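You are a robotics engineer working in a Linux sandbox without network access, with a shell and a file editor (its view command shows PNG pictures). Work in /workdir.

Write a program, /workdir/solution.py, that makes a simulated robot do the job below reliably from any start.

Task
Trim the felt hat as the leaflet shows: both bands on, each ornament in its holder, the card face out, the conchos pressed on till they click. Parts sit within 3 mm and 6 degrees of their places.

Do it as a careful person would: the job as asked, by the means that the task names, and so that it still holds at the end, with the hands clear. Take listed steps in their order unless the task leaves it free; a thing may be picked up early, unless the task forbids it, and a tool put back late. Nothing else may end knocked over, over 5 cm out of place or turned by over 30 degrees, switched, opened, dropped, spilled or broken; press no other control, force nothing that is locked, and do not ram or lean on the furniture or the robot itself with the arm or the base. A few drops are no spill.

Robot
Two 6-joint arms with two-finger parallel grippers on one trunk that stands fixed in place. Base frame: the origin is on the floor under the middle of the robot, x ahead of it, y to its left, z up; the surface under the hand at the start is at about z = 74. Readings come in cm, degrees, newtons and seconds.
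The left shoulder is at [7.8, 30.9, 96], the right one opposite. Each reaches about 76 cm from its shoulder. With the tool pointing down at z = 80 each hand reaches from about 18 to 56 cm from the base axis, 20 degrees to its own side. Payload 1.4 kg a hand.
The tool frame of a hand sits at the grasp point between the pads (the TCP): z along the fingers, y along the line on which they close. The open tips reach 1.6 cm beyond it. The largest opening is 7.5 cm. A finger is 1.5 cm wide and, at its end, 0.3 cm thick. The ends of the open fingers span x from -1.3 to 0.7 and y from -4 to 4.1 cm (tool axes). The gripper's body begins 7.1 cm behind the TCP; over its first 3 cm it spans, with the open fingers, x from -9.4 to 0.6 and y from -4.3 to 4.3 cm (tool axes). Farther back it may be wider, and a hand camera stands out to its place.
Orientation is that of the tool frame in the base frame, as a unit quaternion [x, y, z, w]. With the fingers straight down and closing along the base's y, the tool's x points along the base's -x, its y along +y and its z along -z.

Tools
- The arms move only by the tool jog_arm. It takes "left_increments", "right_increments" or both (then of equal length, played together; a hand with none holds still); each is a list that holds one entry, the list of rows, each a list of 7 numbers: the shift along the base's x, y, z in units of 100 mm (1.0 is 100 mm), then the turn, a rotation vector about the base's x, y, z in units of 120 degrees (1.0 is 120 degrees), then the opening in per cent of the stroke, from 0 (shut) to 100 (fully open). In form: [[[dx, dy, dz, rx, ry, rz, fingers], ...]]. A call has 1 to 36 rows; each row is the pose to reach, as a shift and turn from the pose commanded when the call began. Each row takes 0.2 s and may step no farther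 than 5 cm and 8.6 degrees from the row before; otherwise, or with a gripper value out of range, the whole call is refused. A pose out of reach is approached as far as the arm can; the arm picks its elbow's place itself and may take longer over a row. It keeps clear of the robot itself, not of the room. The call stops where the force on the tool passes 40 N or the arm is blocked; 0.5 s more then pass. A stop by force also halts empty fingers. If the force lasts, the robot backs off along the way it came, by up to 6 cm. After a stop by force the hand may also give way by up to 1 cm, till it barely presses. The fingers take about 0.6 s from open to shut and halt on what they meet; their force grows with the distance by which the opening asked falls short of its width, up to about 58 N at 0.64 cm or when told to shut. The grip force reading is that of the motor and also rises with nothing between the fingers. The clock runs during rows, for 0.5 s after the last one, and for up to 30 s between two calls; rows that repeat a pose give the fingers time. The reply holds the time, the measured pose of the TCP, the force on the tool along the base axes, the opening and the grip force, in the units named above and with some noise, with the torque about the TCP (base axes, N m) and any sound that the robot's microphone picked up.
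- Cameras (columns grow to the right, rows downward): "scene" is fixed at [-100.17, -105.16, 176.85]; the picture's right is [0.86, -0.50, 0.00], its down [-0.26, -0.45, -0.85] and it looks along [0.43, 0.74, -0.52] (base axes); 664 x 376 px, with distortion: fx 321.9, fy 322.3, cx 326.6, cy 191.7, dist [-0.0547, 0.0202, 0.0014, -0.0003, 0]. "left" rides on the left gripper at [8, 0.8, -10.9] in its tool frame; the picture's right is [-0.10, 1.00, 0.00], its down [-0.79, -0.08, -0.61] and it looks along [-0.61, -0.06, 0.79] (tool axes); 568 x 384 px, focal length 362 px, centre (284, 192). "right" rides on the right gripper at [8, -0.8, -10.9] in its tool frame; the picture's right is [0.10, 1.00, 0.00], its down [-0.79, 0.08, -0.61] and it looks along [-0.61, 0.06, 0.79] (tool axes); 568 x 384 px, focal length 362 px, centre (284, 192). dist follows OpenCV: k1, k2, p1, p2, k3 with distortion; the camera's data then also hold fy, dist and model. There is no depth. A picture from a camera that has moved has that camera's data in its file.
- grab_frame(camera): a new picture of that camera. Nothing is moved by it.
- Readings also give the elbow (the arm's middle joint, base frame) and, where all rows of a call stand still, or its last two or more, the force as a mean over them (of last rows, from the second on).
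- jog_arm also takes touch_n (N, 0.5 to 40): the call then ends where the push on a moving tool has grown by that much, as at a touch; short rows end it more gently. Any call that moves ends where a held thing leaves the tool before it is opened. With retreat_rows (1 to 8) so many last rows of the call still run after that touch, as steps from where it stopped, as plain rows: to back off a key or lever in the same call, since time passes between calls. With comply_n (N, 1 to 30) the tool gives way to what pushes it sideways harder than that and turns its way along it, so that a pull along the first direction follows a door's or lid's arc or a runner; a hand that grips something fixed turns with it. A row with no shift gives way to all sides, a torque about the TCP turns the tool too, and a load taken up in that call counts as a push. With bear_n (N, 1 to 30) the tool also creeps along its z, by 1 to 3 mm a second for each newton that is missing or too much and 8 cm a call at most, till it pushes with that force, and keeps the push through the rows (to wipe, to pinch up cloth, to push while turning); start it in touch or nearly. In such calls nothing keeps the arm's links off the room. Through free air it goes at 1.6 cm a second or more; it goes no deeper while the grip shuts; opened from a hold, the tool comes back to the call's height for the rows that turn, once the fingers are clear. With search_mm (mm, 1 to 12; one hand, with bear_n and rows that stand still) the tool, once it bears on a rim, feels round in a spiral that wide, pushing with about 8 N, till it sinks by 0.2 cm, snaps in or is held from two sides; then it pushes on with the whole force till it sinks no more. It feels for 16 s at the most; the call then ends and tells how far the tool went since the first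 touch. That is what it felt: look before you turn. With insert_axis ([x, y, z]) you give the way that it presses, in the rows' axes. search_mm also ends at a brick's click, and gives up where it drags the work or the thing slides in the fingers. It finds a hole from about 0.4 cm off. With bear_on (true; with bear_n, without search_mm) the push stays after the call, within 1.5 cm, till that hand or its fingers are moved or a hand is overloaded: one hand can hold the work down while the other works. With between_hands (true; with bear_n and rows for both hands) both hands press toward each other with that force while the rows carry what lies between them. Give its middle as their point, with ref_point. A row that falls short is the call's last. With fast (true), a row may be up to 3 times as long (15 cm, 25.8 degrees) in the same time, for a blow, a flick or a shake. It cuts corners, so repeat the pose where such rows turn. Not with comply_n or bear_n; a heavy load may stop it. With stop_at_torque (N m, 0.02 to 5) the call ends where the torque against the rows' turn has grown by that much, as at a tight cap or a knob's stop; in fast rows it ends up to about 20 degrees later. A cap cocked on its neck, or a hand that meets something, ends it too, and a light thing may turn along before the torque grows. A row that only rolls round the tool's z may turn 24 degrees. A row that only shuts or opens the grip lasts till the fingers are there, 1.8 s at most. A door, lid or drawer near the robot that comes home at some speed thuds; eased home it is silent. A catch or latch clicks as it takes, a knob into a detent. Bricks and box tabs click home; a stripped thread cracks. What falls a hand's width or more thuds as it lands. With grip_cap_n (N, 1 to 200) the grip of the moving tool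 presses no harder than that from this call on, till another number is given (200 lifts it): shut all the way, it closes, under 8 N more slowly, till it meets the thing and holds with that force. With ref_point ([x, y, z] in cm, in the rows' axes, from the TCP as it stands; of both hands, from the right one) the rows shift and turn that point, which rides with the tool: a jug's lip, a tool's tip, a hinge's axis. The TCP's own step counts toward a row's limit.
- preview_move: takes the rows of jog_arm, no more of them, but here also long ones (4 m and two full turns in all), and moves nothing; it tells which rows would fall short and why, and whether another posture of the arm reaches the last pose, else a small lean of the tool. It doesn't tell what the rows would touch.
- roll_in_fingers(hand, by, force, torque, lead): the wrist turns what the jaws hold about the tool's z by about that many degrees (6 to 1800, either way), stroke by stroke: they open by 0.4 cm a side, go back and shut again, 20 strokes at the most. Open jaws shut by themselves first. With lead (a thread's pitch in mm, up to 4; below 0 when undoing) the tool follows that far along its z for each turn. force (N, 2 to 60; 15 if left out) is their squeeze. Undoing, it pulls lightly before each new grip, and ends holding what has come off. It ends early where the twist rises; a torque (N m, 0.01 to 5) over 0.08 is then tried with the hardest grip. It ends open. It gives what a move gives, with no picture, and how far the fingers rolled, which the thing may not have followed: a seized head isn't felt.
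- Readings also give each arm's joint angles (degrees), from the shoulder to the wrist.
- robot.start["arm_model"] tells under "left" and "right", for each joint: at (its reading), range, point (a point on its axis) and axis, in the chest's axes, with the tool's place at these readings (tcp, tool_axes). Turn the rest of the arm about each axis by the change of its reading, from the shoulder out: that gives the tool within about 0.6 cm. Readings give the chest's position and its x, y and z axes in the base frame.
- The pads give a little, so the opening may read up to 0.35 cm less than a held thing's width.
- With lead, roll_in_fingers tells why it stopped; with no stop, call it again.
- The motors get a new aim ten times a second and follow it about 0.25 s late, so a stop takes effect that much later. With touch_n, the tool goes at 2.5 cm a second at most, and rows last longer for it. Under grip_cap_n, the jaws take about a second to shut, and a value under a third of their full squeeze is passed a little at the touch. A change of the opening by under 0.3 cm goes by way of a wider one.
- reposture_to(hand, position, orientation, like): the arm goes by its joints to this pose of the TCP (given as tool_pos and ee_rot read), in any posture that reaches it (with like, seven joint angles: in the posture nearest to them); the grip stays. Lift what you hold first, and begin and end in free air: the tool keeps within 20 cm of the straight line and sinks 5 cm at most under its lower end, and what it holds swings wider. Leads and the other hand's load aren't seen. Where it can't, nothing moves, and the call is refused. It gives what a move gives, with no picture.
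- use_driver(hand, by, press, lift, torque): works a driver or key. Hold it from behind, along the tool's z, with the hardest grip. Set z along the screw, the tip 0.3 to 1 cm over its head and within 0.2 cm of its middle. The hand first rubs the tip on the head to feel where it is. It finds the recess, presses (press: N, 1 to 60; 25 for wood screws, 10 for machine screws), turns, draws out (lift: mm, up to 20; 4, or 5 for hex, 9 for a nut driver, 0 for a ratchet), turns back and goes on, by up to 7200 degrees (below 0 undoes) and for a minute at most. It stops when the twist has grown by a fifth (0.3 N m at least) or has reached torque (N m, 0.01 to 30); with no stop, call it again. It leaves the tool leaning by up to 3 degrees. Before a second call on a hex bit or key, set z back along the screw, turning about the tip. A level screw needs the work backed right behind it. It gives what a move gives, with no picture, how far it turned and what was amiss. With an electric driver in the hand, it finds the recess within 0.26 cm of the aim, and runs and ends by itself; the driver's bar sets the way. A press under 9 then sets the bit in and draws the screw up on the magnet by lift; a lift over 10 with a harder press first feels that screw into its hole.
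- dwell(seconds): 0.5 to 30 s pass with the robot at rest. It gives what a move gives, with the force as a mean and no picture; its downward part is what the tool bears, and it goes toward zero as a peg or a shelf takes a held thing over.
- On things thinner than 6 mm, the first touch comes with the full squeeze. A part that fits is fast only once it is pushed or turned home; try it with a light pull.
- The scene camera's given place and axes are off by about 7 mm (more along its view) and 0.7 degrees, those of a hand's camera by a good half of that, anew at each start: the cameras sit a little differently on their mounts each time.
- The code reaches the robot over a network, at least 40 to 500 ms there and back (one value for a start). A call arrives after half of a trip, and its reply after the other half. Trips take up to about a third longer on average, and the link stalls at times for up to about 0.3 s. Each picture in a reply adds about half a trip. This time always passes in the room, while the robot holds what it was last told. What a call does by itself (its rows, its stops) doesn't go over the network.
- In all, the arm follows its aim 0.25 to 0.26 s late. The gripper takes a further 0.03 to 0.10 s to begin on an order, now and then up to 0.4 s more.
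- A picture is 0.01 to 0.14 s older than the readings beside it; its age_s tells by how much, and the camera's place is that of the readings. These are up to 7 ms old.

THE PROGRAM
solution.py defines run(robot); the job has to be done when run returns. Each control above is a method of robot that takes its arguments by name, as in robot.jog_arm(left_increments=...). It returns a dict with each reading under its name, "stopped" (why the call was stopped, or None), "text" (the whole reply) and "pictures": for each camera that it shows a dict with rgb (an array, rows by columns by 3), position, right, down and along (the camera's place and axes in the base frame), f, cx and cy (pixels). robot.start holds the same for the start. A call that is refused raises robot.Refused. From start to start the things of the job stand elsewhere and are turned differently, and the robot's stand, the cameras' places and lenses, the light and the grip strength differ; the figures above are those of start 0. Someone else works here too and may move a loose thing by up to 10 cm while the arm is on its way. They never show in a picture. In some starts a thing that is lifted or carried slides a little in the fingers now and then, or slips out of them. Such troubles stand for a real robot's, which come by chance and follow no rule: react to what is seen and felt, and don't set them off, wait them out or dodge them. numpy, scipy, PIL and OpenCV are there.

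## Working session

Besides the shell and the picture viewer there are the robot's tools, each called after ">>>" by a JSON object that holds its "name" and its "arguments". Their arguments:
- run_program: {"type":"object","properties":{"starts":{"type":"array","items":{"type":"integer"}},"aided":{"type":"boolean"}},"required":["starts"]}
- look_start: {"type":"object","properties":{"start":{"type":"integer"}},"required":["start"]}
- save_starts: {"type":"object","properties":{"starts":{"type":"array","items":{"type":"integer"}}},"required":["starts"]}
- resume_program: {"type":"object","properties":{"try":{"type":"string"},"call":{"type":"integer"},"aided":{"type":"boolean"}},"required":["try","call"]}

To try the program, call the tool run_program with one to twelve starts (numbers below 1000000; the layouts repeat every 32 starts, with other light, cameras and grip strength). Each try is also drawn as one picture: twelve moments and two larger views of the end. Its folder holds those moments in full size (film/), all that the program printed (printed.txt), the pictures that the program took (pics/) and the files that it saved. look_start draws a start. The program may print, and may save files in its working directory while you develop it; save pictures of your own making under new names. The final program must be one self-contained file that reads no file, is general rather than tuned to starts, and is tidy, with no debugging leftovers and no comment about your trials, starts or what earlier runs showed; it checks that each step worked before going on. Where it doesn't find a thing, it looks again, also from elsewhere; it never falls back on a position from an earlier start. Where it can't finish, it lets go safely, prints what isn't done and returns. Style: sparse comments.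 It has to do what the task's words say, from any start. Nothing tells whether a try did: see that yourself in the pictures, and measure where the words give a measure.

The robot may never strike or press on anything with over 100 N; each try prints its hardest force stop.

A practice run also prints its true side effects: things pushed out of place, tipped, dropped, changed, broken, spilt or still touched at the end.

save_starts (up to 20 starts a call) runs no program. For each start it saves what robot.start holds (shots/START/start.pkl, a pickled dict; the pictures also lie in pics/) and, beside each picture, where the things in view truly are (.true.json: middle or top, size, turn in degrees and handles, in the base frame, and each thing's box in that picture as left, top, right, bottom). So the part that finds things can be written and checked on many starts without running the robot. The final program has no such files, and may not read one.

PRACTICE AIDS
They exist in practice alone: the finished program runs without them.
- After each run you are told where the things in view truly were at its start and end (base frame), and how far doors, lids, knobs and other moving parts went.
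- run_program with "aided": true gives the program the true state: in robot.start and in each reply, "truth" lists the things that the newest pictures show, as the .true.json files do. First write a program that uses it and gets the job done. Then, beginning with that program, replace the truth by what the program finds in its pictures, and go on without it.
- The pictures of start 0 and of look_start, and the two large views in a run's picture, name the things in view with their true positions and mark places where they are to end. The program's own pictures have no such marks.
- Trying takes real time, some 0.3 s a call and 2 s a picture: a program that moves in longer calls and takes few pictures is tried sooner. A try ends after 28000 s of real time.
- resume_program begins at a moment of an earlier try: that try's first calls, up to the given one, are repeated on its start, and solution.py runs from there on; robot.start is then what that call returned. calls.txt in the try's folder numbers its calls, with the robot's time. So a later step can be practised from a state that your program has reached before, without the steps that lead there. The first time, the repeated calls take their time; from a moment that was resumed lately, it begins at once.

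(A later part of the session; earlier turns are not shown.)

```bash
cd /workdir && cat dev/src/55_ornament.py dev/src/60_concho.py
```

```text
    # ------------------------------------------------------------ the card, the picks, the feathers and the flower

    def ornament_grasps(self, name):
        """Grasps as (cost, tool pose, width): on the faces, or on the edges of a feather that stands far off."""
        kind = KINDS[name]
        if name == 'flower':
            return [(abs(pitch) / 40, aim((0, 0, 10.5), yaw, pitch), 2) for yaw in range(0, 181, 30) for pitch in range(-20, 41, 10)]
        height, best = kind.length - (1.5 if name in FEATHERS else 0.8), 28 * (name == 'card')
        faces = [(abs(pitch - best) / 40, aim((0, 0, height), yaw, pitch), 2 * kind.depth) for yaw in (0, 180) for pitch in range(-20, 41, 5)]
        edges = [(1.5, aim((0, 0, kind.length - down), 90, pitch), 2.3) for down in (6.3, 4.5) for pitch in (15, 22, 30)]
        return faces + edges * (name in FEATHERS)

    def way_out(self, name, grasp):
        """The direction and the distance in which the open fingers come clear of an ornament."""
        below_top = KINDS[name].length - grasp[2, 3]
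        return (UP, below_top + 1.8) if below_top < 3 else (np.array([0, -1.0, 0]), 3)

    def lift_ornament(self, name):
        scene, kind, board = self.scene, KINDS[name], RACKS[name][0]
        arm, ahead = self.use(SIDES[board]), heading(scene[board]) + 90
        seen = arm.view(carry(scene[name], (0, 0, 0.65 * kind.length)), (ahead, ahead - 25, ahead + 25), 58, 23, [name])
        trace('rack', name, seen)
        if seen and seen[board][1] > 15 and not seen[board][0]:
            raise Failed(f'the {board} is not where it was')
        seat, options = self.seat(name), []
        for cost, grasp, width in self.ornament_grasps(name):
            poses = [T @ shift(z=height) @ grasp for T in (scene[name], seat) for height in (0, 2.5, 4.5)]
            mouth = carry(seat, (0, 0, 1.6 if name == 'card' else 2.6))
            hidden = not scene.clear_line((poses[4] @ MOUNT[arm.hand])[:3, 3], mouth, [name, 'leather band', 'bead band'])
            hidden |= arm.picture.project(inv(grasp @ MOUNT[arm.hand])[:3, 3])[1] < 15
            options.append((cost + 3 * hidden, poses, width + 0.7, (grasp, width)))
        plan = self.rank(arm, options, [name])
        if not plan:
            raise Failed(f'the {arm.hand} hand cannot bring the {name} to its holder')
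        grasp, width = plan[1]
        trace('plan', name, plan[0], heading(grasp), tilt_of(grasp @ DOWN))
        way, distance = self.way_out(name, grasp)
        off = self.take(arm, name, grasp, distance, width + 2.2, width, way)
        spread = (0.1, 0.1, 0.1, 2, 2, 2.5) if width > 1 else (0.12, 0.04, 0.1, 0.7, 2, 0.6)
        slip = screw(off * ((1, 0, 1, 0, 1, 1) if width > 1 else (1, 0, 1, 0, 1, 0)))
        scene.put(name, slip @ inv(grasp), spread, arm.hand, grasp[:3, 3])
        arm.withdraw(4.2 * scene[name][:3, 2])
        arm.look()

    def fit_ornament(self, name):
        scene, kind = self.scene, KINDS[name]
        if not self.holder(name):
            self.lift_ornament(name)
        arm = self.holder(name)
        (self.pocket if name == 'card' else self.thread)(arm, name)
        way, distance = self.way_out(name, inv(scene.value[name]))
        trace('release', name, self.misfit(name))
        arm.set_fingers(arm.grip + 0.9)
        scene.put(name, SEATS[name][1], (0.08, 0.08, 0.3, 3, 3, 4), 'leather band')
        arm.withdraw((distance + 1.2) * scene[name][:3, :3] @ way)
        ahead = heading(scene['hat']) + 90
        seen = arm.view(carry(scene[name], (0, 0, 0.55 * kind.length)), ahead + np.array([0, 25, -25, 50, -50]), 50, 24, [name])
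        trace('check', name, seen, self.misfit(name))
        if seen and seen[name][1] > kind.enough and not (seen[name][0] and abs(self.misfit(name)[2]) < 0.5):
            raise Failed(f'the {name} is not seated')

    def thread(self, arm, name):
        """Lead a stem along the line of sight into its tube. If it lands on the rim, lift it and try again."""
        scene, mouth = self.scene, 2.55

        def height():
            return self.misfit(name)[2] - mouth

        def goal(z, peck=(0, 0)):
            held = scene.value[name]
            eye = (inv(held) @ MOUNT[arm.hand])[:3, 3]
            lean = eye * (1, 1, 0) / eye[2]
            aside = peck[0] * unit(lean) + peck[1] * np.cross(unit(lean), UP) + lean * min(z, 1) * (z > -0.3)
            return self.seat(name) @ shift(*aside + (0, 0, mouth + z)) @ inv(held), held[:3, 3]

        arm.travel(goal(2.6)[0])
        self.recheck(arm)
        arm.settle(*goal(1.3), 0.15, 3)
        self.recheck(arm)
        for peck in ((0, 0), (0, 0), (0.15, 0), (-0.15, 0), (0, 0.12), (0, -0.12), (0.3, 0), (-0.3, 0)):
            arm.settle(*goal(0.5, peck), 0.12, 3)
            self.recheck(arm)
            arm.settle(*goal(0.3, peck), 0.07, 3)
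            arm.nudge(*goal(-0.2, peck), free=False)
            for push in (0.5, 0.6):
                if -0.45 < height() < 0.5:
                    arm.nudge(*goal(min(height(), 0) - push, np.multiply(peck, 0.5)), free=False)
            trace('peck', name, peck, self.misfit(name))
            if height() < -0.4:
                break
            arm.nudge(*goal(max(height(), 0) + 0.5, peck), free=False)
        else:
            raise Failed(f'the {name} does not go into its holder')
        for _ in range(6):
            if height() > 0.4 - mouth:
                arm.nudge(*goal(max(height() - 0.7, 0.1 - mouth)), free=False)
        if height() > 0.8 - mouth:
            raise Failed(f'the {name} sticks in its holder')

    def pocket(self, arm, name):
        """Dip one corner of the card into the pocket, slide it to the end wall, and right the card as it sinks."""
        scene, mouth = self.scene, 1.54
        side = np.sign((inv(scene.value[name]) @ MOUNT[arm.hand])[0, 3])

        def heights():
            return carry(inv(self.seat(name)) @ scene[name], [(-1.9 * side, 0, 0), (1.9 * side, 0, 0)])[:, 2] - mouth

        def goal(x, y, z, tilt=9):
            corner = scene.value[name] @ shift(-1.9 * side)
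            return self.seat(name) @ shift(side * (x - 1.99), y, mouth + z) @ turn('y', -side * tilt) @ inv(corner), corner[:3, 3]

        arm.travel(goal(1.2, -0.3, 2.4)[0])
        self.recheck(arm)
        arm.settle(*goal(0.8, -0.3, 1.1), 0.15, 3)
        self.recheck(arm)
        for back, along in ((0.04, 0), (0.12, 0.15), (-0.04, 0), (0.2, 0.3), (0.04, 0.3), (-0.12, 0.15), (0.12, 0.45)):
            arm.settle(*goal(0.7, -0.2, 0.4), 0.12, 3)
            self.recheck(arm)
            arm.settle(*goal(0.6, back, 0.3), 0.07, 3)
            for z in (-0.3, -0.5):
                if heights()[0] > -0.22:
                    arm.nudge(*goal(0.55, back, z), free=False)
            trace('dip', name, heights(), self.misfit(name))
            if heights()[0] < -0.15:
                arm.nudge(*goal(-0.1 - along, 0, -0.35), free=False)
                trace('slid', name, heights(), self.misfit(name))
                for z, tilt in ((-0.9, 7), (-1.1, 3), (-1.35, 0)):
                    if heights()[1] > -0.45:
                        arm.nudge(*goal(-along / 2, 0, z, tilt), free=False)
                        trace('sink', name, heights(), self.misfit(name))
                if heights()[1] < -0.4:
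                    break
            arm.nudge(*goal(0.3, 0, 0.4), free=False)
        else:
            raise Failed('the card does not go into its pocket')
        self.recheck(arm)
        for _ in range(3):
            if heights().max() > 0.35 - mouth:
                arm.nudge(*goal(0.09, 0, 0.05 - mouth, 0), free=False)
        if heights().max() > 0.7 - mouth:
            raise Failed('the card sticks in its pocket')
        for _ in range(3):
            # The seated card is a handle by which to turn the band square on the hat.
            askew = heading(scene.value['leather band'])
            if abs(askew) > 1.2:
                T, point = goal(0.09, 0, 0.2 - mouth, 0)
                arm.nudge(scene['hat'] @ turn('z', -askew - 0.5 * np.sign(askew)) @ inv(scene['hat']) @ T, point, False)
                scene.doubt('leather band', (0.03, 0.03, 0, 0, 0, 0.5 * abs(askew)))
                scene.doubt('bead band', (0.03, 0.03, 0, 0, 0, 0.5 * abs(askew)))
                self.recheck(arm)
                trace('square', askew, heading(scene.value['leather band']), tru('leather band'), tru('hat'))

    # ------------------------------------------------------------ the conchos

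    def concho_rests(self, eye, ray):
        """The poses in which a concho could rest with its stone on this ray: flat, or leaning on a board's rim."""
        def stone(z):
            return eye + ray * (TABLE + z - eye[2]) / ray[2]

        boards = [self.scene[board] for board in ('feather board', 'pick board')]
        rests = [shift(*stone(1.0)[:2], TABLE)]
        for board in boards:
            local = carry(inv(board), stone(1.35))[:2]
            outside = np.abs(local) - (12.5, 15)
            if outside.max() < 0.6:
                rests = [shift(*stone(1.86)[:2], TABLE + 0.86)]
            if -0.3 < outside.max() < 2.2:
                away = heading(board) + np.degrees(np.arctan2(*(np.sign(local) * (outside == outside.max()))[::-1]))
                rests.append(flat(*stone(1.4), away) @ turn('y', 25) @ shift(z=-1))
        return rests

    def spot_conchos(self, picture):
        """Add the conchos that a picture shows and that are not known yet."""
        scene = self.scene
        scene.advance(picture.hand, picture.q)
        camera = scene.camera(picture.hand)
        for u, radius in picture.turquoise_spots():
            ray = carry(camera, np.r_[(u - picture.centre) / picture.focal, 1]) - camera[:3, 3]
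            depth = (TABLE + 1.3 - camera[2, 3]) / min(ray[2], -0.1)
            point, free = camera[:3, 3] + depth * ray, [name for name in CONCHOS if name not in scene]
            known = [name for name in CONCHOS if name in scene and np.linalg.norm(scene[name][:2, 3] - point[:2]) < 2.2]
            if not free or known or not 0.32 < radius * depth / picture.focal < 0.75 or not scene.clear_line(camera[:3, 3], point + UP, margin=0.3):
                continue
            trials = []
            for pose in self.concho_rests(camera[:3, 3], ray):
                trial = scene.copy()
                trial.put(free[0], pose, (0.25, 0.25, 0.1, 1, 4, 0.01) if tilt_of(pose) > 5 else (0.25, 0.25, 0.03, 0.2, 0.2, 0.01))
                trials.append((trial.track(free[0], picture)[0], trial))
            found, trial = max(trials, key=lambda trial: trial[0])
            trace('spot', point, radius * depth / picture.focal, [trial[0] for trial in trials])
            if found >= KINDS[free[0]].enough:
                scene.adopt(trial)

    def find_conchos(self, views):
        for hand, *view in views:
            if all(name in self.scene for name in CONCHOS):
                break
            self.spot_conchos(self.glance(self.use(hand), *view))

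    def inspect_concho(self, name):
        """Look at a concho from close by and from two sides, and settle how it rests."""
        scene, pictures = self.scene, []
        point = carry(scene[name], UP)
        arm = self.use('left' if point[1] > 0 else 'right')
        for side in (35, -35):
            if arm.view(point, arm.bearing(point) + side * np.array([1, 0.5, 1.7, 0, 2.3]), 32, 19, [name]) is not None:
                pictures.append(arm.picture)
        scene.forget(name)
        trials = []
        for picture in pictures:
            scene.advance(arm.hand, picture.q)
            camera = scene.camera(arm.hand)
            for u, _ in picture.turquoise_spots():
                ray = carry(camera, np.r_[(u - picture.centre) / picture.focal, 1]) - camera[:3, 3]
                for pose in self.concho_rests(camera[:3, 3], ray):
                    if np.linalg.norm(pose[:2, 3] - point[:2]) < 2.5:
                        trial = scene.copy()
                        trial.put(name, pose, (0.25, 0.25, 0.12, 1.5, 5, 0.01) if tilt_of(pose) > 5 else (0.25, 0.25, 0.03, 0.2, 0.2, 0.01))
                        trials.append((sum(trial.track(name, other)[0] for other in [picture] + [p for p in pictures if p is not picture]), trial))
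        found, trial = max(trials, key=lambda trial: trial[0], default=(0, None))
        trace('inspect', name, [(count, round(tilt_of(trial[name]))) for count, trial in trials], trial and trial[name][:3, 3], tc(point))
        if found < KINDS[name].enough * max(len(pictures), 1):
            raise Failed('a concho is not where it was')
        scene.adopt(trial)

    def rim_grasp(self, arm, name, place, pitch, opening):
        """The best grasp with this pitch round a concho at a place: (cost, grasp) or None."""
        grasps = [tip_grasp((0, 0, 0.2), yaw, pitch) for yaw in range(0, 360, 15)]
        options = [(abs(pitch) / 25, [place @ shift(z=z) @ grasp for z in (0, 4.2)], opening, grasp) for grasp in grasps]
        return self.rank(arm, options, [name], 0.55)

    def plan_carry(self, arm, name, start, end):
        """The cheapest way (cost, grasp at the start, grasp at the end) to carry a concho between two places, or None."""
        plans = []
        for pitch in (0, 10, -10, 20, -20, 30, -30, 38):
            if plans and abs(pitch) / 12.5 > min(plan[0] for plan in plans):
                break
            taking = self.rim_grasp(arm, name, start, pitch, 3.9)
            leaving = taking and self.rim_grasp(arm, name, end, pitch, 3.3)
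            if leaving:
                plans.append((taking[0] + leaving[0], taking[1], leaving[1]))
        return min(plans, key=lambda plan: plan[0], default=None)

    def relay_places(self, name):
        """Flat free places, those that suit both arms first."""
        P = np.array([(x, y, z) for x in range(22, 56, 2) for y in range(-20, 28, 2) for z in (TABLE, TABLE + 0.86)])
        rings = np.r_[oval(1.8, 1.8, -0.1, 8)[0], oval(3, 3, 1.6, 12)[0], oval(2.6, 2.6, 0.6, 12)[0]]
        d = self.scene.distance(P[:, None] + rings, [name])
        P = P[(d[:, :8] < 0).all(1) & (d[:, 8:] > 0.5).all(1)]
        far = np.max([np.linalg.norm((P - BASE[hand])[:, :2], axis=1) for hand in HANDS], 0)
        cost = np.maximum(far, 44) - 1.5 * np.minimum(self.scene.distance(P + 8 * UP, [name], 7), 7)
        return [shift(*p) for p in P[np.argsort(cost)][:60:3]]

    def lift_concho(self, arm, name, grasp):
        off = self.take(arm, name, grasp, 2.2, 4.2, 2.3)
        self.scene.put(name, screw(off * (1, 0, 1, 0, 1, 0)) @ inv(grasp), (0.1, 0.1, 0.1, 1.5, 1.5, 0.01), arm.hand)
        arm.withdraw(3 * UP)
        arm.look()
        trace('lift', name, arm.seen, gap(inv(self.scene.value[name]), grasp))

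    def held_plan(self, arm, name, place):
        """The best turn in which a held concho can be brought to a place: (cost, yaw) or None."""
        options = [(0, [place @ flat(0, 0, z, yaw) @ inv(self.scene.value[name]) for z in (0, 3.2)], 3.3, yaw) for yaw in range(0, 360, 10)]
        return self.rank(arm, options, [name], 0.55)

    def fetch_concho(self, name):
        """Take up a concho that the right hand can't carry straight to its stud."""
        scene = self.scene
        for hand in sorted(HANDS, key=lambda hand: np.linalg.norm(scene[name][:3, 3] - BASE[hand])):
            if self.plan_carry(self.arms[hand], name, scene[name], scene[name]):
                plans = [plan for place in self.relay_places(name)[:12:3] if (plan := self.plan_carry(self.arms[hand], name, scene[name], place))]
                if plans:
                    trace('fetch', name, hand, [plan[0] for plan in plans])
                    return self.lift_concho(self.use(hand), name, min(plans, key=lambda plan: plan[0])[1])
        raise Failed('a concho is out of reach')

    def relay(self, arm, name, stud):
        """Set the held concho down where the right hand can take it to its stud."""
        scene, plans = self.scene, []
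        for place in self.relay_places(name):
            first = self.held_plan(arm, name, place)
            second = first and self.plan_carry(self.arms['right'], name, place, stud)
            if second:
                plans.append((first[0] + second[0], place, first[1]))
            if len(plans) > 3 or (plans and plans[-1][0] < 1):
                break
        if not plans:
            raise Failed('there is no place to set a concho down')
        cost, place, yaw = min(plans, key=lambda plan: plan[0])
        trace('relay', name, cost, arm.hand, place[:3, 3])
        arm.travel(place @ flat(0, 0, 2.5, yaw) @ inv(scene.value[name]))
        arm.look()
        arm.slide(place @ flat(0, 0, -0.1, yaw) @ inv(scene.value[name]), pace=0.3, free=False)
        arm.set_fingers(3.4)
        scene.put(name, shift(*scene[name][:2, 3], place[2, 3]), (0.3, 0.3, 0.03, 0.2, 0.2, 0.01))
        arm.withdraw(4 * UP)
        if not arm.look()[name][0]:
            self.inspect_concho(name)

    def press_concho(self, arm, name, stud):
        scene = self.scene
        plan = self.held_plan(arm, name, scene['hat'] @ stud)
        if not plan:
            raise Failed('the stud is out of reach')

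        def goal(z, aside=(0, 0)):
            return scene['hat'] @ stud @ flat(*aside, z, plan[1]) @ inv(scene.value[name]), scene.value[name][:3, 3]

        arm.travel(goal(3.2)[0])
        self.recheck(arm)
        arm.settle(*goal(1.8), 0.15, 3)
        self.recheck(arm)
        arm.heard = ''
        for aside in ((0, 0), (0, 0), (0.15, 0), (-0.15, 0), (0, 0.15), (0, -0.15)):
            arm.settle(*goal(0.9, aside), 0.1, 3)
            self.recheck(arm)
            arm.settle(*goal(0.65, aside), 0.07, 3)
            for z in np.arange(0.1, -3, -0.5):
                arm.nudge(*goal(z, aside), free=False)
                trace('press', z, carry(inv(scene['hat'] @ stud), scene[name][:3, 3]), arm.reply[arm.hand + '_wrist_force'], arm.heard, tc(scene[name][:3, 3], 'hat'))
                if arm.heard or arm.reply[arm.hand + '_wrist_force'][2] > 20:
                    break
            if 'snap' in arm.heard or 'click' in arm.heard:
                break
            arm.nudge(*goal(0.9, aside), free=False)
        else:
            raise Failed('a concho does not click on')
        arm.nudge(*goal(0), free=False)
        arm.set_fingers(3.3)
        scene.put(name, stud @ turn('z', plan[1]), (0.05, 0.05, 0.05, 0.5, 0.5, 0.01), 'hat')
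        arm.withdraw(4 * UP)
        arm.look()
        trace('check', name, arm.seen, tc(scene[name][:3, 3], 'hat'))

    def fit_concho(self, name):
        scene, right = self.scene, self.arms['right']
        stud = shift(*STUDS[CONCHOS.index(name)], 0.6)
        if not self.holder(name):
            if name not in scene:
                self.find_conchos(SWEEP)
            if name not in scene:
                raise Failed('a concho is not to be found')
            self.inspect_concho(name)
            plan = tilt_of(scene[name]) < 5 and self.plan_carry(right, name, scene[name], scene['hat'] @ stud)
            if plan and plan[0] < 5:
                self.lift_concho(self.use('right'), name, plan[1])
            else:
                self.fetch_concho(name)
        if not (right.load and self.held_plan(right, name, scene['hat'] @ stud)):
            self.relay(self.holder(name), name, scene['hat'] @ stud)
            plan = self.plan_carry(self.use('right'), name, scene[name], scene['hat'] @ stud)
            if not plan:
                raise Failed('a concho is out of reach')
            self.lift_concho(right, name, plan[1])
        self.press_concho(right, name, stud)
```

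```bash
cd /workdir && cat dev/src/30_vision.py dev/src/35_scene.py dev/harness.py
```

```text
# ---------------------------------------------------------------- vision

class Picture:
    def __init__(self, hand, data, q, opening):
        self.hand, self.q, self.opening = hand, q, opening
        self.focal, self.centre = data['f'], np.array([data['cx'], data['cy']]) - 0.5
        self.rgb = cv2.GaussianBlur(np.asarray(data['rgb'], np.float32), (0, 0), 0.6)
        self.backdrop = cv2.medianBlur(np.ascontiguousarray(data['rgb'], np.uint8), 21)
        self.size = np.array(self.rgb.shape[1::-1])
        self.slopes, self.free = {}, None

    def project(self, Q):
        return Q[..., :2] / np.maximum(Q[..., 2:], 1) * self.focal + self.centre

    def look_up(self, image, u):
        u = np.clip(np.rint(u).astype(int), 0, self.size - 1)
        return image[u[..., 1], u[..., 0]]

    def turquoise_spots(self):
        """Centres and radii of the round turquoise patches."""
        red, green, blue = np.moveaxis(np.log(self.rgb + 10), 2, 0)
        mask = ((green + blue) / 2 - red > 0.3) & (blue - green < 0.25) & (green - blue < 0.5)
        _, _, stats, centres = cv2.connectedComponentsWithStats(mask[:330].astype(np.uint8))
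        return [(centre, np.sqrt(area / np.pi)) for (_, _, w, h, area), centre in zip(stats[1:], centres[1:])
                if area > max(12, 0.5 * w * h) and max(w, h) < 2.2 * min(w, h)]

    def response(self, edges, u, normal, blur):
        """How well the blurred picture's slopes at the pixels u agree with these edges."""
        if blur not in self.slopes:
            smooth = cv2.GaussianBlur(np.log(self.rgb + 10), (0, 0), blur)
            self.slopes[blur] = np.stack([cv2.Sobel(smooth, -1, 1, 0), cv2.Sobel(smooth, -1, 0, 1)], 2) * blur / 3.2
        side = np.where(np.isnan(edges[:, 6:7]), -6, 6)
        ground = self.look_up(self.backdrop, (u[:1] if u.ndim > normal.ndim else u) + side * normal)
        slopes = self.look_up(self.slopes[blur], u)
        across = slopes[..., 0, :] * normal[..., :1] + slopes[..., 1, :] * normal[..., 1:]
        along = slopes[..., 0, :] * normal[..., 1:] - slopes[..., 1, :] * normal[..., :1]
        any_contrast = np.isnan(edges[:, 6:12]).all(1)
        expected = np.where(any_contrast[:, None], unit(across), contrast(edges, ground, ground))
        value = (across * expected).sum(-1) - 0.5 * np.abs((along * expected).sum(-1))
        return np.where(any_contrast, 0.3 * np.tanh(value / 0.15), np.clip(value, -0.2, 0.4))

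    def find_edges(self, edges, u, normal, reach, floor=0):
        """Offset along each normal to the nearest strong edge of the expected colours, and its strength."""
        steps = np.arange(-reach - 2, reach + 3.0)
        at = (u + steps[:, None, None] * normal).astype(np.float32)
        profile = cv2.remap(self.rgb, at[..., 0], at[..., 1], cv2.INTER_LINEAR, borderMode=cv2.BORDER_REPLICATE)
        profile = np.maximum(profile, floor * profile.max(0))
        level = cv2.blur(profile, (1, 7))[2:-2] + 10
        rise, expected = profile[2:] - profile[:-2], contrast(edges, profile[:-4], profile[4:])
        before, here, after = ((rise[k:len(rise) - 2 + k] / level * expected).sum(2) for k in range(3))
        strength = here * (here >= before) * (here >= after) * likeness(edges, profile[:-4], profile[4:])
        best = (strength * np.exp(-0.5 * (steps[2:-2, None] / (0.7 * reach)) ** 2)).argmax(0)
        a, b, c, strength = (x[best, np.arange(len(u))] for x in (before, here, after, strength))
        return steps[2:-2][best] + np.clip(0.5 * (a - c) / np.minimum(a - 2 * b + c, -1e-6), -0.5, 0.5), strength


def hue(rgb):
    logs = np.log(rgb + 10.0)
    return logs - logs.mean(-1, keepdims=True)


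def contrast(edges, left, right):
    """The direction in which the log colour changes over each edge; the picture's colours stand in for the ground."""
    left, right = (np.where(np.isnan(own), seen, own) for own, seen in ((edges[:, 6:9], left), (edges[:, 9:12], right)))
    change = np.log((right + 10.0) / (left + 10.0))
    return unit(change - 0.5 * np.isnan(edges[:, 6:12]).any(1, keepdims=True) * change.mean(-1, keepdims=True))


def likeness(edges, left, right):
    """For outlines against the ground: whether the inner side is nearer to the thing's hue than the outer one."""
    flipped = np.isnan(edges[:, 6:7])
    own = hue(np.where(flipped, edges[:, 9:12], edges[:, 6:9]))
    inner, outer = (np.linalg.norm(hue(np.where(flipped, b, a)) - own, axis=-1) for a, b in ((left, right), (right, left)))
    return np.where(np.isnan(edges[:, 6]) != np.isnan(edges[:, 9]), np.exp(-(inner / (0.45 + 0.6 * outer)) ** 4), 1)


def sight(edges, eye, picture):
    """For a camera at the pose eye in a model's frame: its edge points' pixels, normals and Jacobians."""
    P, T = edges[:, :3], edges[:, 3:6]
    P = P + edges[:, 18:19] * unit(np.cross(P - eye[:3, 3], T))
    Q = carry(inv(eye), P)
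    depth = np.maximum(Q[:, 2:], 1)
    G = np.stack([eye[:3, k] - Q[:, k:k + 1] / depth * eye[:3, 2] for k in (0, 1)], 1) * (picture.focal / depth)[:, None]
    tangent = unit((G * T[:, None]).sum(2))
    J = np.concatenate([G, np.radians(np.cross(P[:, None], G))], 2)
    return picture.project(Q), np.c_[-tangent[:, 1], tangent[:, 0]], J


def faces(edges, ray):
    return np.all([((normal * ray).sum(-1) > 0.12) | ~normal.any(1) for normal in (edges[:, 12:15], edges[:, 15:18])], 0)


MOUNT = {'left': shift(8.0, 0.79, -10.87) @ turn('z', 95.58) @ turn('x', -37.74),
         'right': shift(8.02, -0.78, -10.96) @ turn('z', 84.44) @ turn('x', -37.77)}
PLAY = np.array([0.15, 0.18, 0.15, 0.25, 0.35, 0.25])
FINGER_TIP = np.array([(0.8, 0.16, 1.2), (0.8, -0.1, 1.2), (-0.4, -0.15, 1), (-3.5, 0, -2.5), (0.8, 0.62, -1.5)])
FINGER_ROOT = np.array([(0.8, 0.62, -1.5), (0.8, 0, -1.5), (-3.5, 0, -2.5), (-8, 0.3, -7), (0.8, 2.6, -6.3)])
LYING = (1.0, 1.0, 0.02, 0.05, 0.05, 5)


class Scene:
    """What is known of the arms and the things. A pose is kept in the frame of the hand or thing that bears it."""

    def __init__(self):
        self.value, self.slot, self.cov = {}, {}, np.zeros((0, 0))
        self.bearer, self.joints = {}, {}
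        for hand in HANDS:
            self.assume((hand, 'offset'), np.zeros(6), (1.1, 1.4, 1.4, 1.8, 1.8, 2))
            self.assume((hand, 'play'), np.zeros(6), PLAY)
            self.assume((hand, 'mount'), MOUNT[hand], (0.22, 0.25, 0.45, 0.25, 0.25, 0.25))

    def copy(self):
        other = Scene.__new__(Scene)
        other.__dict__ = {key: value.copy() for key, value in self.__dict__.items()}
        return other

    def adopt(self, other):
        self.__dict__ = other.__dict__

    def assume(self, key, value, spread, pivot=(0, 0, 0)):
        if key not in self.slot:
            self.slot[key] = slice(len(self.cov), len(self.cov) + 6)
            self.cov = np.pad(self.cov, (0, 6))
        self.value[key] = value
        self.cov[self.slot[key]] = self.cov[:, self.slot[key]] = 0
        self.doubt(key, spread, pivot)

    def doubt(self, key, spread, pivot=(0, 0, 0)):
        root = np.eye(6)
        root[:3, 3:] = np.radians(np.cross(pivot, np.eye(3))).T
        self.cov[self.slot[key], self.slot[key]] += (root * np.square(spread)) @ root.T

    def put(self, name, pose, spread=LYING, bearer=None, pivot=(0, 0, 0)):
        self.assume(name, pose, spread, pivot)
        self.bearer[name] = bearer

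    def hand_over(self, name, bearer, spread):
        """Give a thing to another bearer without losing what is known of its place."""
        keys = self.chain(name) + self.chain(bearer)
        pose = inv(self[bearer]) @ self[name]
        A = self.sensitivity(keys, lambda: inv(self[name]) @ self[bearer])
        slot = self.slot[name]
        self.cov[slot] = A @ self.cov
        self.cov[:, slot] = self.cov @ A.T
        self.value[name], self.bearer[name] = pose, bearer
        self.doubt(name, spread)

    def forget(self, name):
        self.bearer.pop(name, None)

    def __contains__(self, name):
        return name in self.bearer

    def __getitem__(self, name):
        if name in HANDS:
            return forward(name, self.joints[name] + self.error(name))
        return self[self.bearer[name]] @ self.value[name] if name else np.eye(4)

    def chain(self, name):
        if name in HANDS:
            return [(name, 'offset'), (name, 'play')]
        return [name] + self.chain(self.bearer[name]) if name in self else []

    def error(self, hand):
        return self.value[hand, 'offset'] + self.value[hand, 'play']

    def camera(self, hand):
        return self[hand] @ self.value[hand, 'mount']

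    def advance(self, hand, q):
        """The part of the joints' error that depends on posture fades as the arm moves."""
        keep = np.exp(-np.abs(q - self.joints.get(hand, q)).max() / 25 - 0.03)
        play = self.slot[hand, 'play']
        self.joints[hand] = q
        self.value[hand, 'play'] = keep * self.value[hand, 'play']
        self.cov[play] *= keep
        self.cov[:, play] *= keep
        self.doubt((hand, 'play'), PLAY * np.sqrt(1 - keep ** 2))

    def step(self, key, d):
        value = self.value[key]
        self.value[key] = value @ screw(d) if value.ndim == 2 else value + d

    def distance(self, P, skip=(), within=4):
        """Signed distance to the room and the things that no hand holds; true only up to within."""
        d = np.minimum(P[..., 2] - TABLE, robot_solid(P))
        for name, bearer in self.bearer.items():
            if bearer not in HANDS and name not in skip:
                kind, Q = KINDS[name], carry(inv(self[name]), P)
                near = ((Q - kind.middle) ** 2).sum(-1) < (kind.extent + within) ** 2
                if near.any():
                    d[near] = np.minimum(d[near], kind.solid(Q[near]))
        return d

    def clear_line(self, eye, target, skip=(), margin=0.1):
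        return self.distance(target + unit(eye - target) * np.geomspace(0.6, 14, 24)[:, None], skip).min() > margin

    def eye(self, name, hand):
        return self.value[hand, 'mount'] if name == 'fingers' else inv(self[name]) @ self.camera(hand)

    def sensitivity(self, keys, view):
        """How the state moves a thing, in its own frame, relative to the pose that view() gives in that frame."""
        before, A = view(), np.zeros((6, len(self.cov)))
        for key in set(keys):
            value = self.value[key]
            for k in range(6):
                self.step(key, np.eye(6)[k] * 1e-4)
                T = before @ inv(view())
                A[:, self.slot[key].start + k] = 1e4 * np.r_[T[:3, 3], np.degrees([T[2, 1], T[0, 2], T[1, 0]])]
                self.value[key] = value
        return A

    def seen_motion(self, name, hand):
        return self.sensitivity(self.chain(name) + self.chain(hand) + [(hand, 'mount')], lambda: self.eye(name, hand))

    def free_pixels(self, picture):
        if picture.free is None:
            mask = np.ones(picture.size[::-1], np.uint8)
            mask[300:] = mask[:2] = mask[:, :2] = mask[:, -2:] = 0
            for side, part in itertools.product((1, -1), (FINGER_TIP, FINGER_ROOT)):
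                Q = carry(inv(self.value[picture.hand, 'mount']), (part + (0, picture.opening / 2, 0)) * (1, side, 1))
                cv2.fillConvexPoly(mask, cv2.convexHull(picture.project(Q).astype(np.int32)), 0)
            picture.free = cv2.erode(mask, np.ones((7, 7), np.uint8)) > 0
        return picture.free

    def in_view(self, name, picture, eye):
        if name == 'fingers':
            return finger_edges(picture.opening)
        edges = KINDS[name].edges
        ray = unit(eye[:3, 3] - edges[:, :3])
        seen = picture.look_up(self.free_pixels(picture), picture.project(carry(inv(eye), edges[:, :3])))
        seen &= faces(edges, ray) & (np.abs((ray * edges[:, 3:6]).sum(1)) < 0.985)
        edges, ray = edges[seen], ray[seen]
        P = edges[:, :3] + edges[:, 18:19] * unit(np.cross(edges[:, 3:6], ray))
        P = P[:, None] + ray[:, None] * np.geomspace(0.35, 16, 22)[:, None]
        others = self.distance(carry(self.camera(picture.hand) @ inv(eye), P), [name], 0)
        return edges[np.minimum(others, KINDS[name].solid(P)).min(1, initial=1) > -0.08]

    def track(self, name, picture):
        """Fit a thing to a picture. Returns how many of its edge points were found, and how many should show."""
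        hand = picture.hand
        self.advance(hand, picture.q)
        start = self.eye(name, hand)
        edges = self.in_view(name, picture, start)
        if len(edges) < 8:
            return 0, 0
        A = self.seen_motion(name, hand)
        S = A @ self.cov @ A.T + 1e-8 * np.eye(6)
        u, normal, J = sight(edges, start, picture)
        blur = np.sqrt(np.einsum('mij,jk,mik->m', J, S, J).mean())
        move, reach = np.zeros(6), (3, 2, 2)
        if blur > 2:
            draws = np.random.default_rng(0).standard_normal((1200, 6))
            root, best, some = np.linalg.cholesky(S), np.zeros(6), slice(0, None, len(edges) // 90 + 1)
            for scale, smooth in ((1.2, 3), (0.4, 2), (0.15, 1.2)):
                z = np.r_[[best], best + draws * scale]
                score = picture.response(edges[some], u[some] + np.einsum('mij,kj->kmi', J[some], z @ root.T), normal[some], smooth).sum(1)
                best = z[(score - 0.1 * (z * z).sum(1)).argmax()]
            move, reach = root @ best, (6, 4, 3, 2, 2)
            edges = self.in_view(name, picture, inv(screw(move)) @ start)
            if len(edges) < 8:
                return 0, 0
        prior, trust = np.linalg.inv(S), edges[:, 19] / (1 + edges[:, 19].sum() / 60)
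        for pixels in reach:
            u, normal, J = sight(edges, inv(screw(move)) @ start, picture)
            miss, strength = picture.find_edges(edges, u, normal, pixels, 0.65 * (name == 'hat'))
            J = (J * normal[..., None]).sum(1)
            d = np.zeros(6)
            for _ in range(3):
                weight = trust * (strength > 0.08) / (1 + ((miss - J @ d) / max(pixels / 4, 0.7)) ** 2)
                information = J.T @ (J * weight[:, None])
                d = np.linalg.solve(information + prior, J.T @ (weight * miss) - prior @ move)
            move = gap(screw(move) @ screw(d), np.eye(4))
        found = int(((strength > 0.08) & (np.abs(miss - J @ d) < 0.9)).sum())
        if found >= max(6, 0.45 * len(edges)) and move @ prior @ move < 30:
            self.absorb(name, hand, inv(screw(move)) @ start, information)
            return found, len(edges)
        return 0, len(edges)

    def absorb(self, name, hand, eye, information):
        for _ in range(2):
            A = self.seen_motion(name, hand)
            gain = self.cov @ A.T
            S = A @ gain + 1e-8 * np.eye(6)
            d = gain @ np.linalg.solve(S, gap(self.eye(name, hand) @ inv(eye), np.eye(4)))
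            for key, slot in self.slot.items():
                self.step(key, d[slot])
        self.cov = self.cov - gain @ np.linalg.solve(np.eye(6) + information @ S, information) @ gain.T
        self.cov = (self.cov + self.cov.T) / 2

    def watch(self, picture, first=()):
        """Fit every thing that a picture shows, the best-defined ones first."""
        self.advance(picture.hand, picture.q)
        names = [name for name, bearer in self.bearer.items() if bearer not in HANDS or name in first]
        worth = {name: self.in_view(name, picture, self.eye(name, picture.hand))[:, 19].sum() for name in names}
        counts = {name: self.track(name, picture) for name in sorted(names, key=lambda name: -worth[name]) if worth[name]}
        for name in [name for name, (found, expected) in counts.items() if expected and not found]:
            counts[name] = self.track(name, picture)
        return {name: counts.get(name, (0, 0)) for name in self.bearer}

    def guesses(self, name, picture, centre, radius, yaws):
        """The poses on a grid that fit a picture best."""
        self.advance(picture.hand, picture.q)
        camera, free = self.camera(picture.hand), self.free_pixels(picture)
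        edges = KINDS[name].edges
        edges = edges[np.random.default_rng(0).permutation(len(edges))[:90]]
        steps = np.arange(-radius, radius + 0.1, 0.9)
        places = np.array([(x, y, 0) for x in steps for y in steps]) + centre
        scores = []
        for yaw in yaws:
            R = turn('z', yaw)
            P = carry(R, edges[:, :3]) + places[:, None]
            T, ray = carry(R, edges[:, 3:6]), unit(camera[:3, 3] - P)
            Q = carry(inv(camera), P + edges[:, 18:19] * unit(np.cross(T, ray)))
            u = picture.project(Q)
            tangent = unit(picture.project(Q + 0.01 * T @ camera[:3, :3]) - u)
            seen = picture.look_up(free, u) & faces(edges, ray @ R[:3, :3])
            scores.append((picture.response(edges, u, tangent[..., ::-1] * (-1, 1), 3) * seen).sum(1))
        scores, best = np.array(scores), []
        for _ in range(4):
            k, m = np.unravel_index(scores.argmax(), scores.shape)
            best.append((scores[k, m], flat(*places[m], yaws[k])))
            scores[np.ix_(np.abs(wrap(np.array(yaws) - yaws[k])) < 20, np.linalg.norm(places - places[m], axis=1) < 3)] = -9
        return best

    def locate(self, name, pictures, centre, radius, yaws, spread=LYING):
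        """Search the pictures for a thing that lies at the height of centre."""
        guesses = [(score, pose, k) for k, picture in enumerate(pictures)
                   for score, pose in self.guesses(name, picture, centre, radius, yaws)]
        best, most = None, KINDS[name].enough
        for _, pose, k in sorted(guesses, key=lambda guess: -guess[0])[:8]:
            trial = self.copy()
            trial.put(name, pose, spread)
            counts = np.array([trial.track(name, picture) for picture in pictures[k:] + pictures[:k]])
            merit = 1.5 * counts[:, 0].sum() - 0.5 * counts[:, 1].sum()
            if merit > most:
                best, most = trial, merit
        if best:
            self.adopt(best)
        return best is not None


# ======== dev harness (not part of the final program)
import pickle, traceback, zlib, base64, time
np.set_printoptions(precision=2,suppress=True,linewidth=200)
TRUE={'hat':'western felt hat','leather band':'leather hat band','bead band':'turquoise bead hat band','feather board':'feather board','pick board':'hat pick board','leaflet':'hat trimming leaflet',
 'pheasant':'barred pheasant feather','teal':'teal feather','red':'red feather','flower':'dried button flower','star':'star hat pick','heart':'heart hat pick','daisy':'daisy hat pick','card':'small playing card'}
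class Spy:
    def __init__(s,robot):
        s.r=robot; s.start=dict(robot.start); s.Refused=robot.Refused; s.log=[]; s.truth={}; s.n=0; s.scene=None; s.note(robot.start); s.t=0
    def note(s,r):
        for t in r.get('truth',[]): s.truth[t['name'] if 'concho' not in t['name'] else s.ckey(t)]=t
    def ckey(s,t):
        near=[k for k,u in s.truth.items() if isinstance(k,tuple) and np.linalg.norm(np.subtract(u['centre'],t['centre']))<1.5]
        if near: return near[0]
        return ('concho',len(s.truth)+s.n*100)
    def __getattr__(s,name):
        def call(**kw):
            r=getattr(s.r,name)(**kw); s.n+=1; s.note(r); s.t=r.get('time',s.t)
            s.log.append(dict(n=s.n,name=name,kw=kw,r={k:v for k,v in r.items() if k!='pictures'}))
            if name!='preview_move' and (r.get('stopped') or 'sound' in r.get('text','') or 'short' in r.get('text','')): say('CALL',[l[:150] for l in r['text'].splitlines() if not l.startswith(('left','right','chest','time','truth'))])
            return r
        return call
SPY=[None]; SHOTS=[]; MARKS={}
TF=open('trace.txt','w')
def say(*a): print('[%d %ds]'%(SPY[0].n,SPY[0].t),*a,flush=True,file=TF)
_look=Arm.look
def look(self):
    out=_look(self); p=self.picture
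    SHOTS.append(dict(n=SPY[0].n,hand=self.hand,q=p.q,opening=p.opening,scene=self.scene.copy().__dict__,counts=out,truth=SPY[0].log[-1]['r'].get('truth')))
    SHOTS[-1]['t']=SPY[0].t
    SHOTS[-1]['scene']['cov']=SHOTS[-1]['scene']['cov'].astype(np.float32)
    return out
Arm.look=look
def cnt(r,*names): return ' '.join('%s %d/%d'%(k[:7],*v) for k,v in (r or {}).items() if v[1] and (not names or k in names))
def tru(n):
    t=SPY[0].truth.get(TRUE.get(n,n)); return t and (t['centre'],t['yaw'],t['tilt'],t['foot_top_z'])
def truepose(n):
    t=SPY[0].truth[TRUE[n]]; T=flat(*t['centre'][:2],{'leather band':t['centre'][2]-1.4,'bead band':t['centre'][2]}.get(n,74),t['yaw'])
    return T@shift(y=0.45) if n=='leather band' else T
def dev_main(robot,body):
    SPY[0]=Spy(robot)
    if not robot.start.get('pictures',{}).get('left') or not robot.start['pictures'].get('right'):
        SPY[0].start['pictures']={c:SPY[0].grab_frame(camera=c)['pictures'][c] for c in ('scene','left','right')}
    try: body(SPY[0])
    except Exception: print(traceback.format_exc()[-500:]); say(traceback.format_exc())
    finally: pickle.dump(dict(log=SPY[0].log,shots=SHOTS,marks=MARKS,truth0=robot.start.get('truth')),open('log.pkl','wb'))

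def setup(robot):
    sc=Scene(); A={h:Arm(robot,sc,h) for h in HANDS}
    for h in HANDS: sc.track('fingers',A[h].picture)
    for n in ('feather board','pick board','hat','leather band','bead band'): sc.put(n,truepose(n),(.05,.05,.02,.03,.03,.4))
    for n in ('leather band','bead band'):
        if np.hypot(*(sc[n]-sc['hat'])[:2,3])<3: sc.put(n,SEATS[n][1]@turn('z',heading(sc[n])-heading(sc['hat'])),(.1,.1,.03,.1,.1,1),'hat')
    for n,(b,x) in RACKS.items(): sc.put(n,shift(x,11.78,.8),(.06,.06,.02,2.5,2.5,4),b)
    for h,b in (('left','feather board'),('right','pick board')):
        c=carry(sc[b],(0,-4,0))
        for dx,dy,z,yaw in ((-1,0,99,0),(0,4,96,-55),(0,-4,96,55)):
            A[h].travel(aim((c[0]+dx,c[1]+dy,z),yaw),7.5); r=A[h].look(); sc.track('fingers',A[h].picture)
    if TRUE['leaflet'] in SPY[0].truth: sc.put('leaflet',truepose('leaflet'),(.1,.1,.02,.03,.03,.6))
    return sc,A
def where(n,ref='leather band'):
    t=SPY[0].truth[TRUE[n]]; return carry(inv(truepose(ref)),t['centre']),t['yaw']-SPY[0].truth[TRUE[ref]]['yaw'],t['tilt'],t['foot_top_z'][0]

def fmt(x,name=None):
    if isinstance(x,dict): return cnt(x,name,'leather band','hat','feather board','pick board')
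    if isinstance(x,(float,np.floating)): return '%.2f'%x
    if isinstance(x,(tuple,list)): return '('+' '.join(fmt(y) for y in x)+')'
    return str(x)
def trace(tag,*a):
    name=a[0] if a and isinstance(a[0],str) else None
    try: extra=where(name) if name in RACKS and TRUE[name] in SPY[0].truth else (tru(name),) if name in TRUE and tru(name) else ()
    except Exception: extra=()
    say(tag,*[fmt(x,name) for x in a],*(['|'] if extra else []),*map(fmt,extra))
    if tag=='FAILED': print(SPY[0].n,int(SPY[0].t),tag,*a,flush=True)
def tc(point,ref=None):
    C=[t for k,t in SPY[0].truth.items() if isinstance(k,tuple)]
    if not C: return None
    t=min(C,key=lambda t:np.linalg.norm(np.array(t['centre'])-point)); c=np.array(t['centre'])
    return (carry(inv(truepose(ref)),c) if ref and TRUE[ref] in SPY[0].truth else c),t['tilt']
def setup_job(robot):
    job=Job(robot); job.scene,job.arms=setup(robot); return job
```

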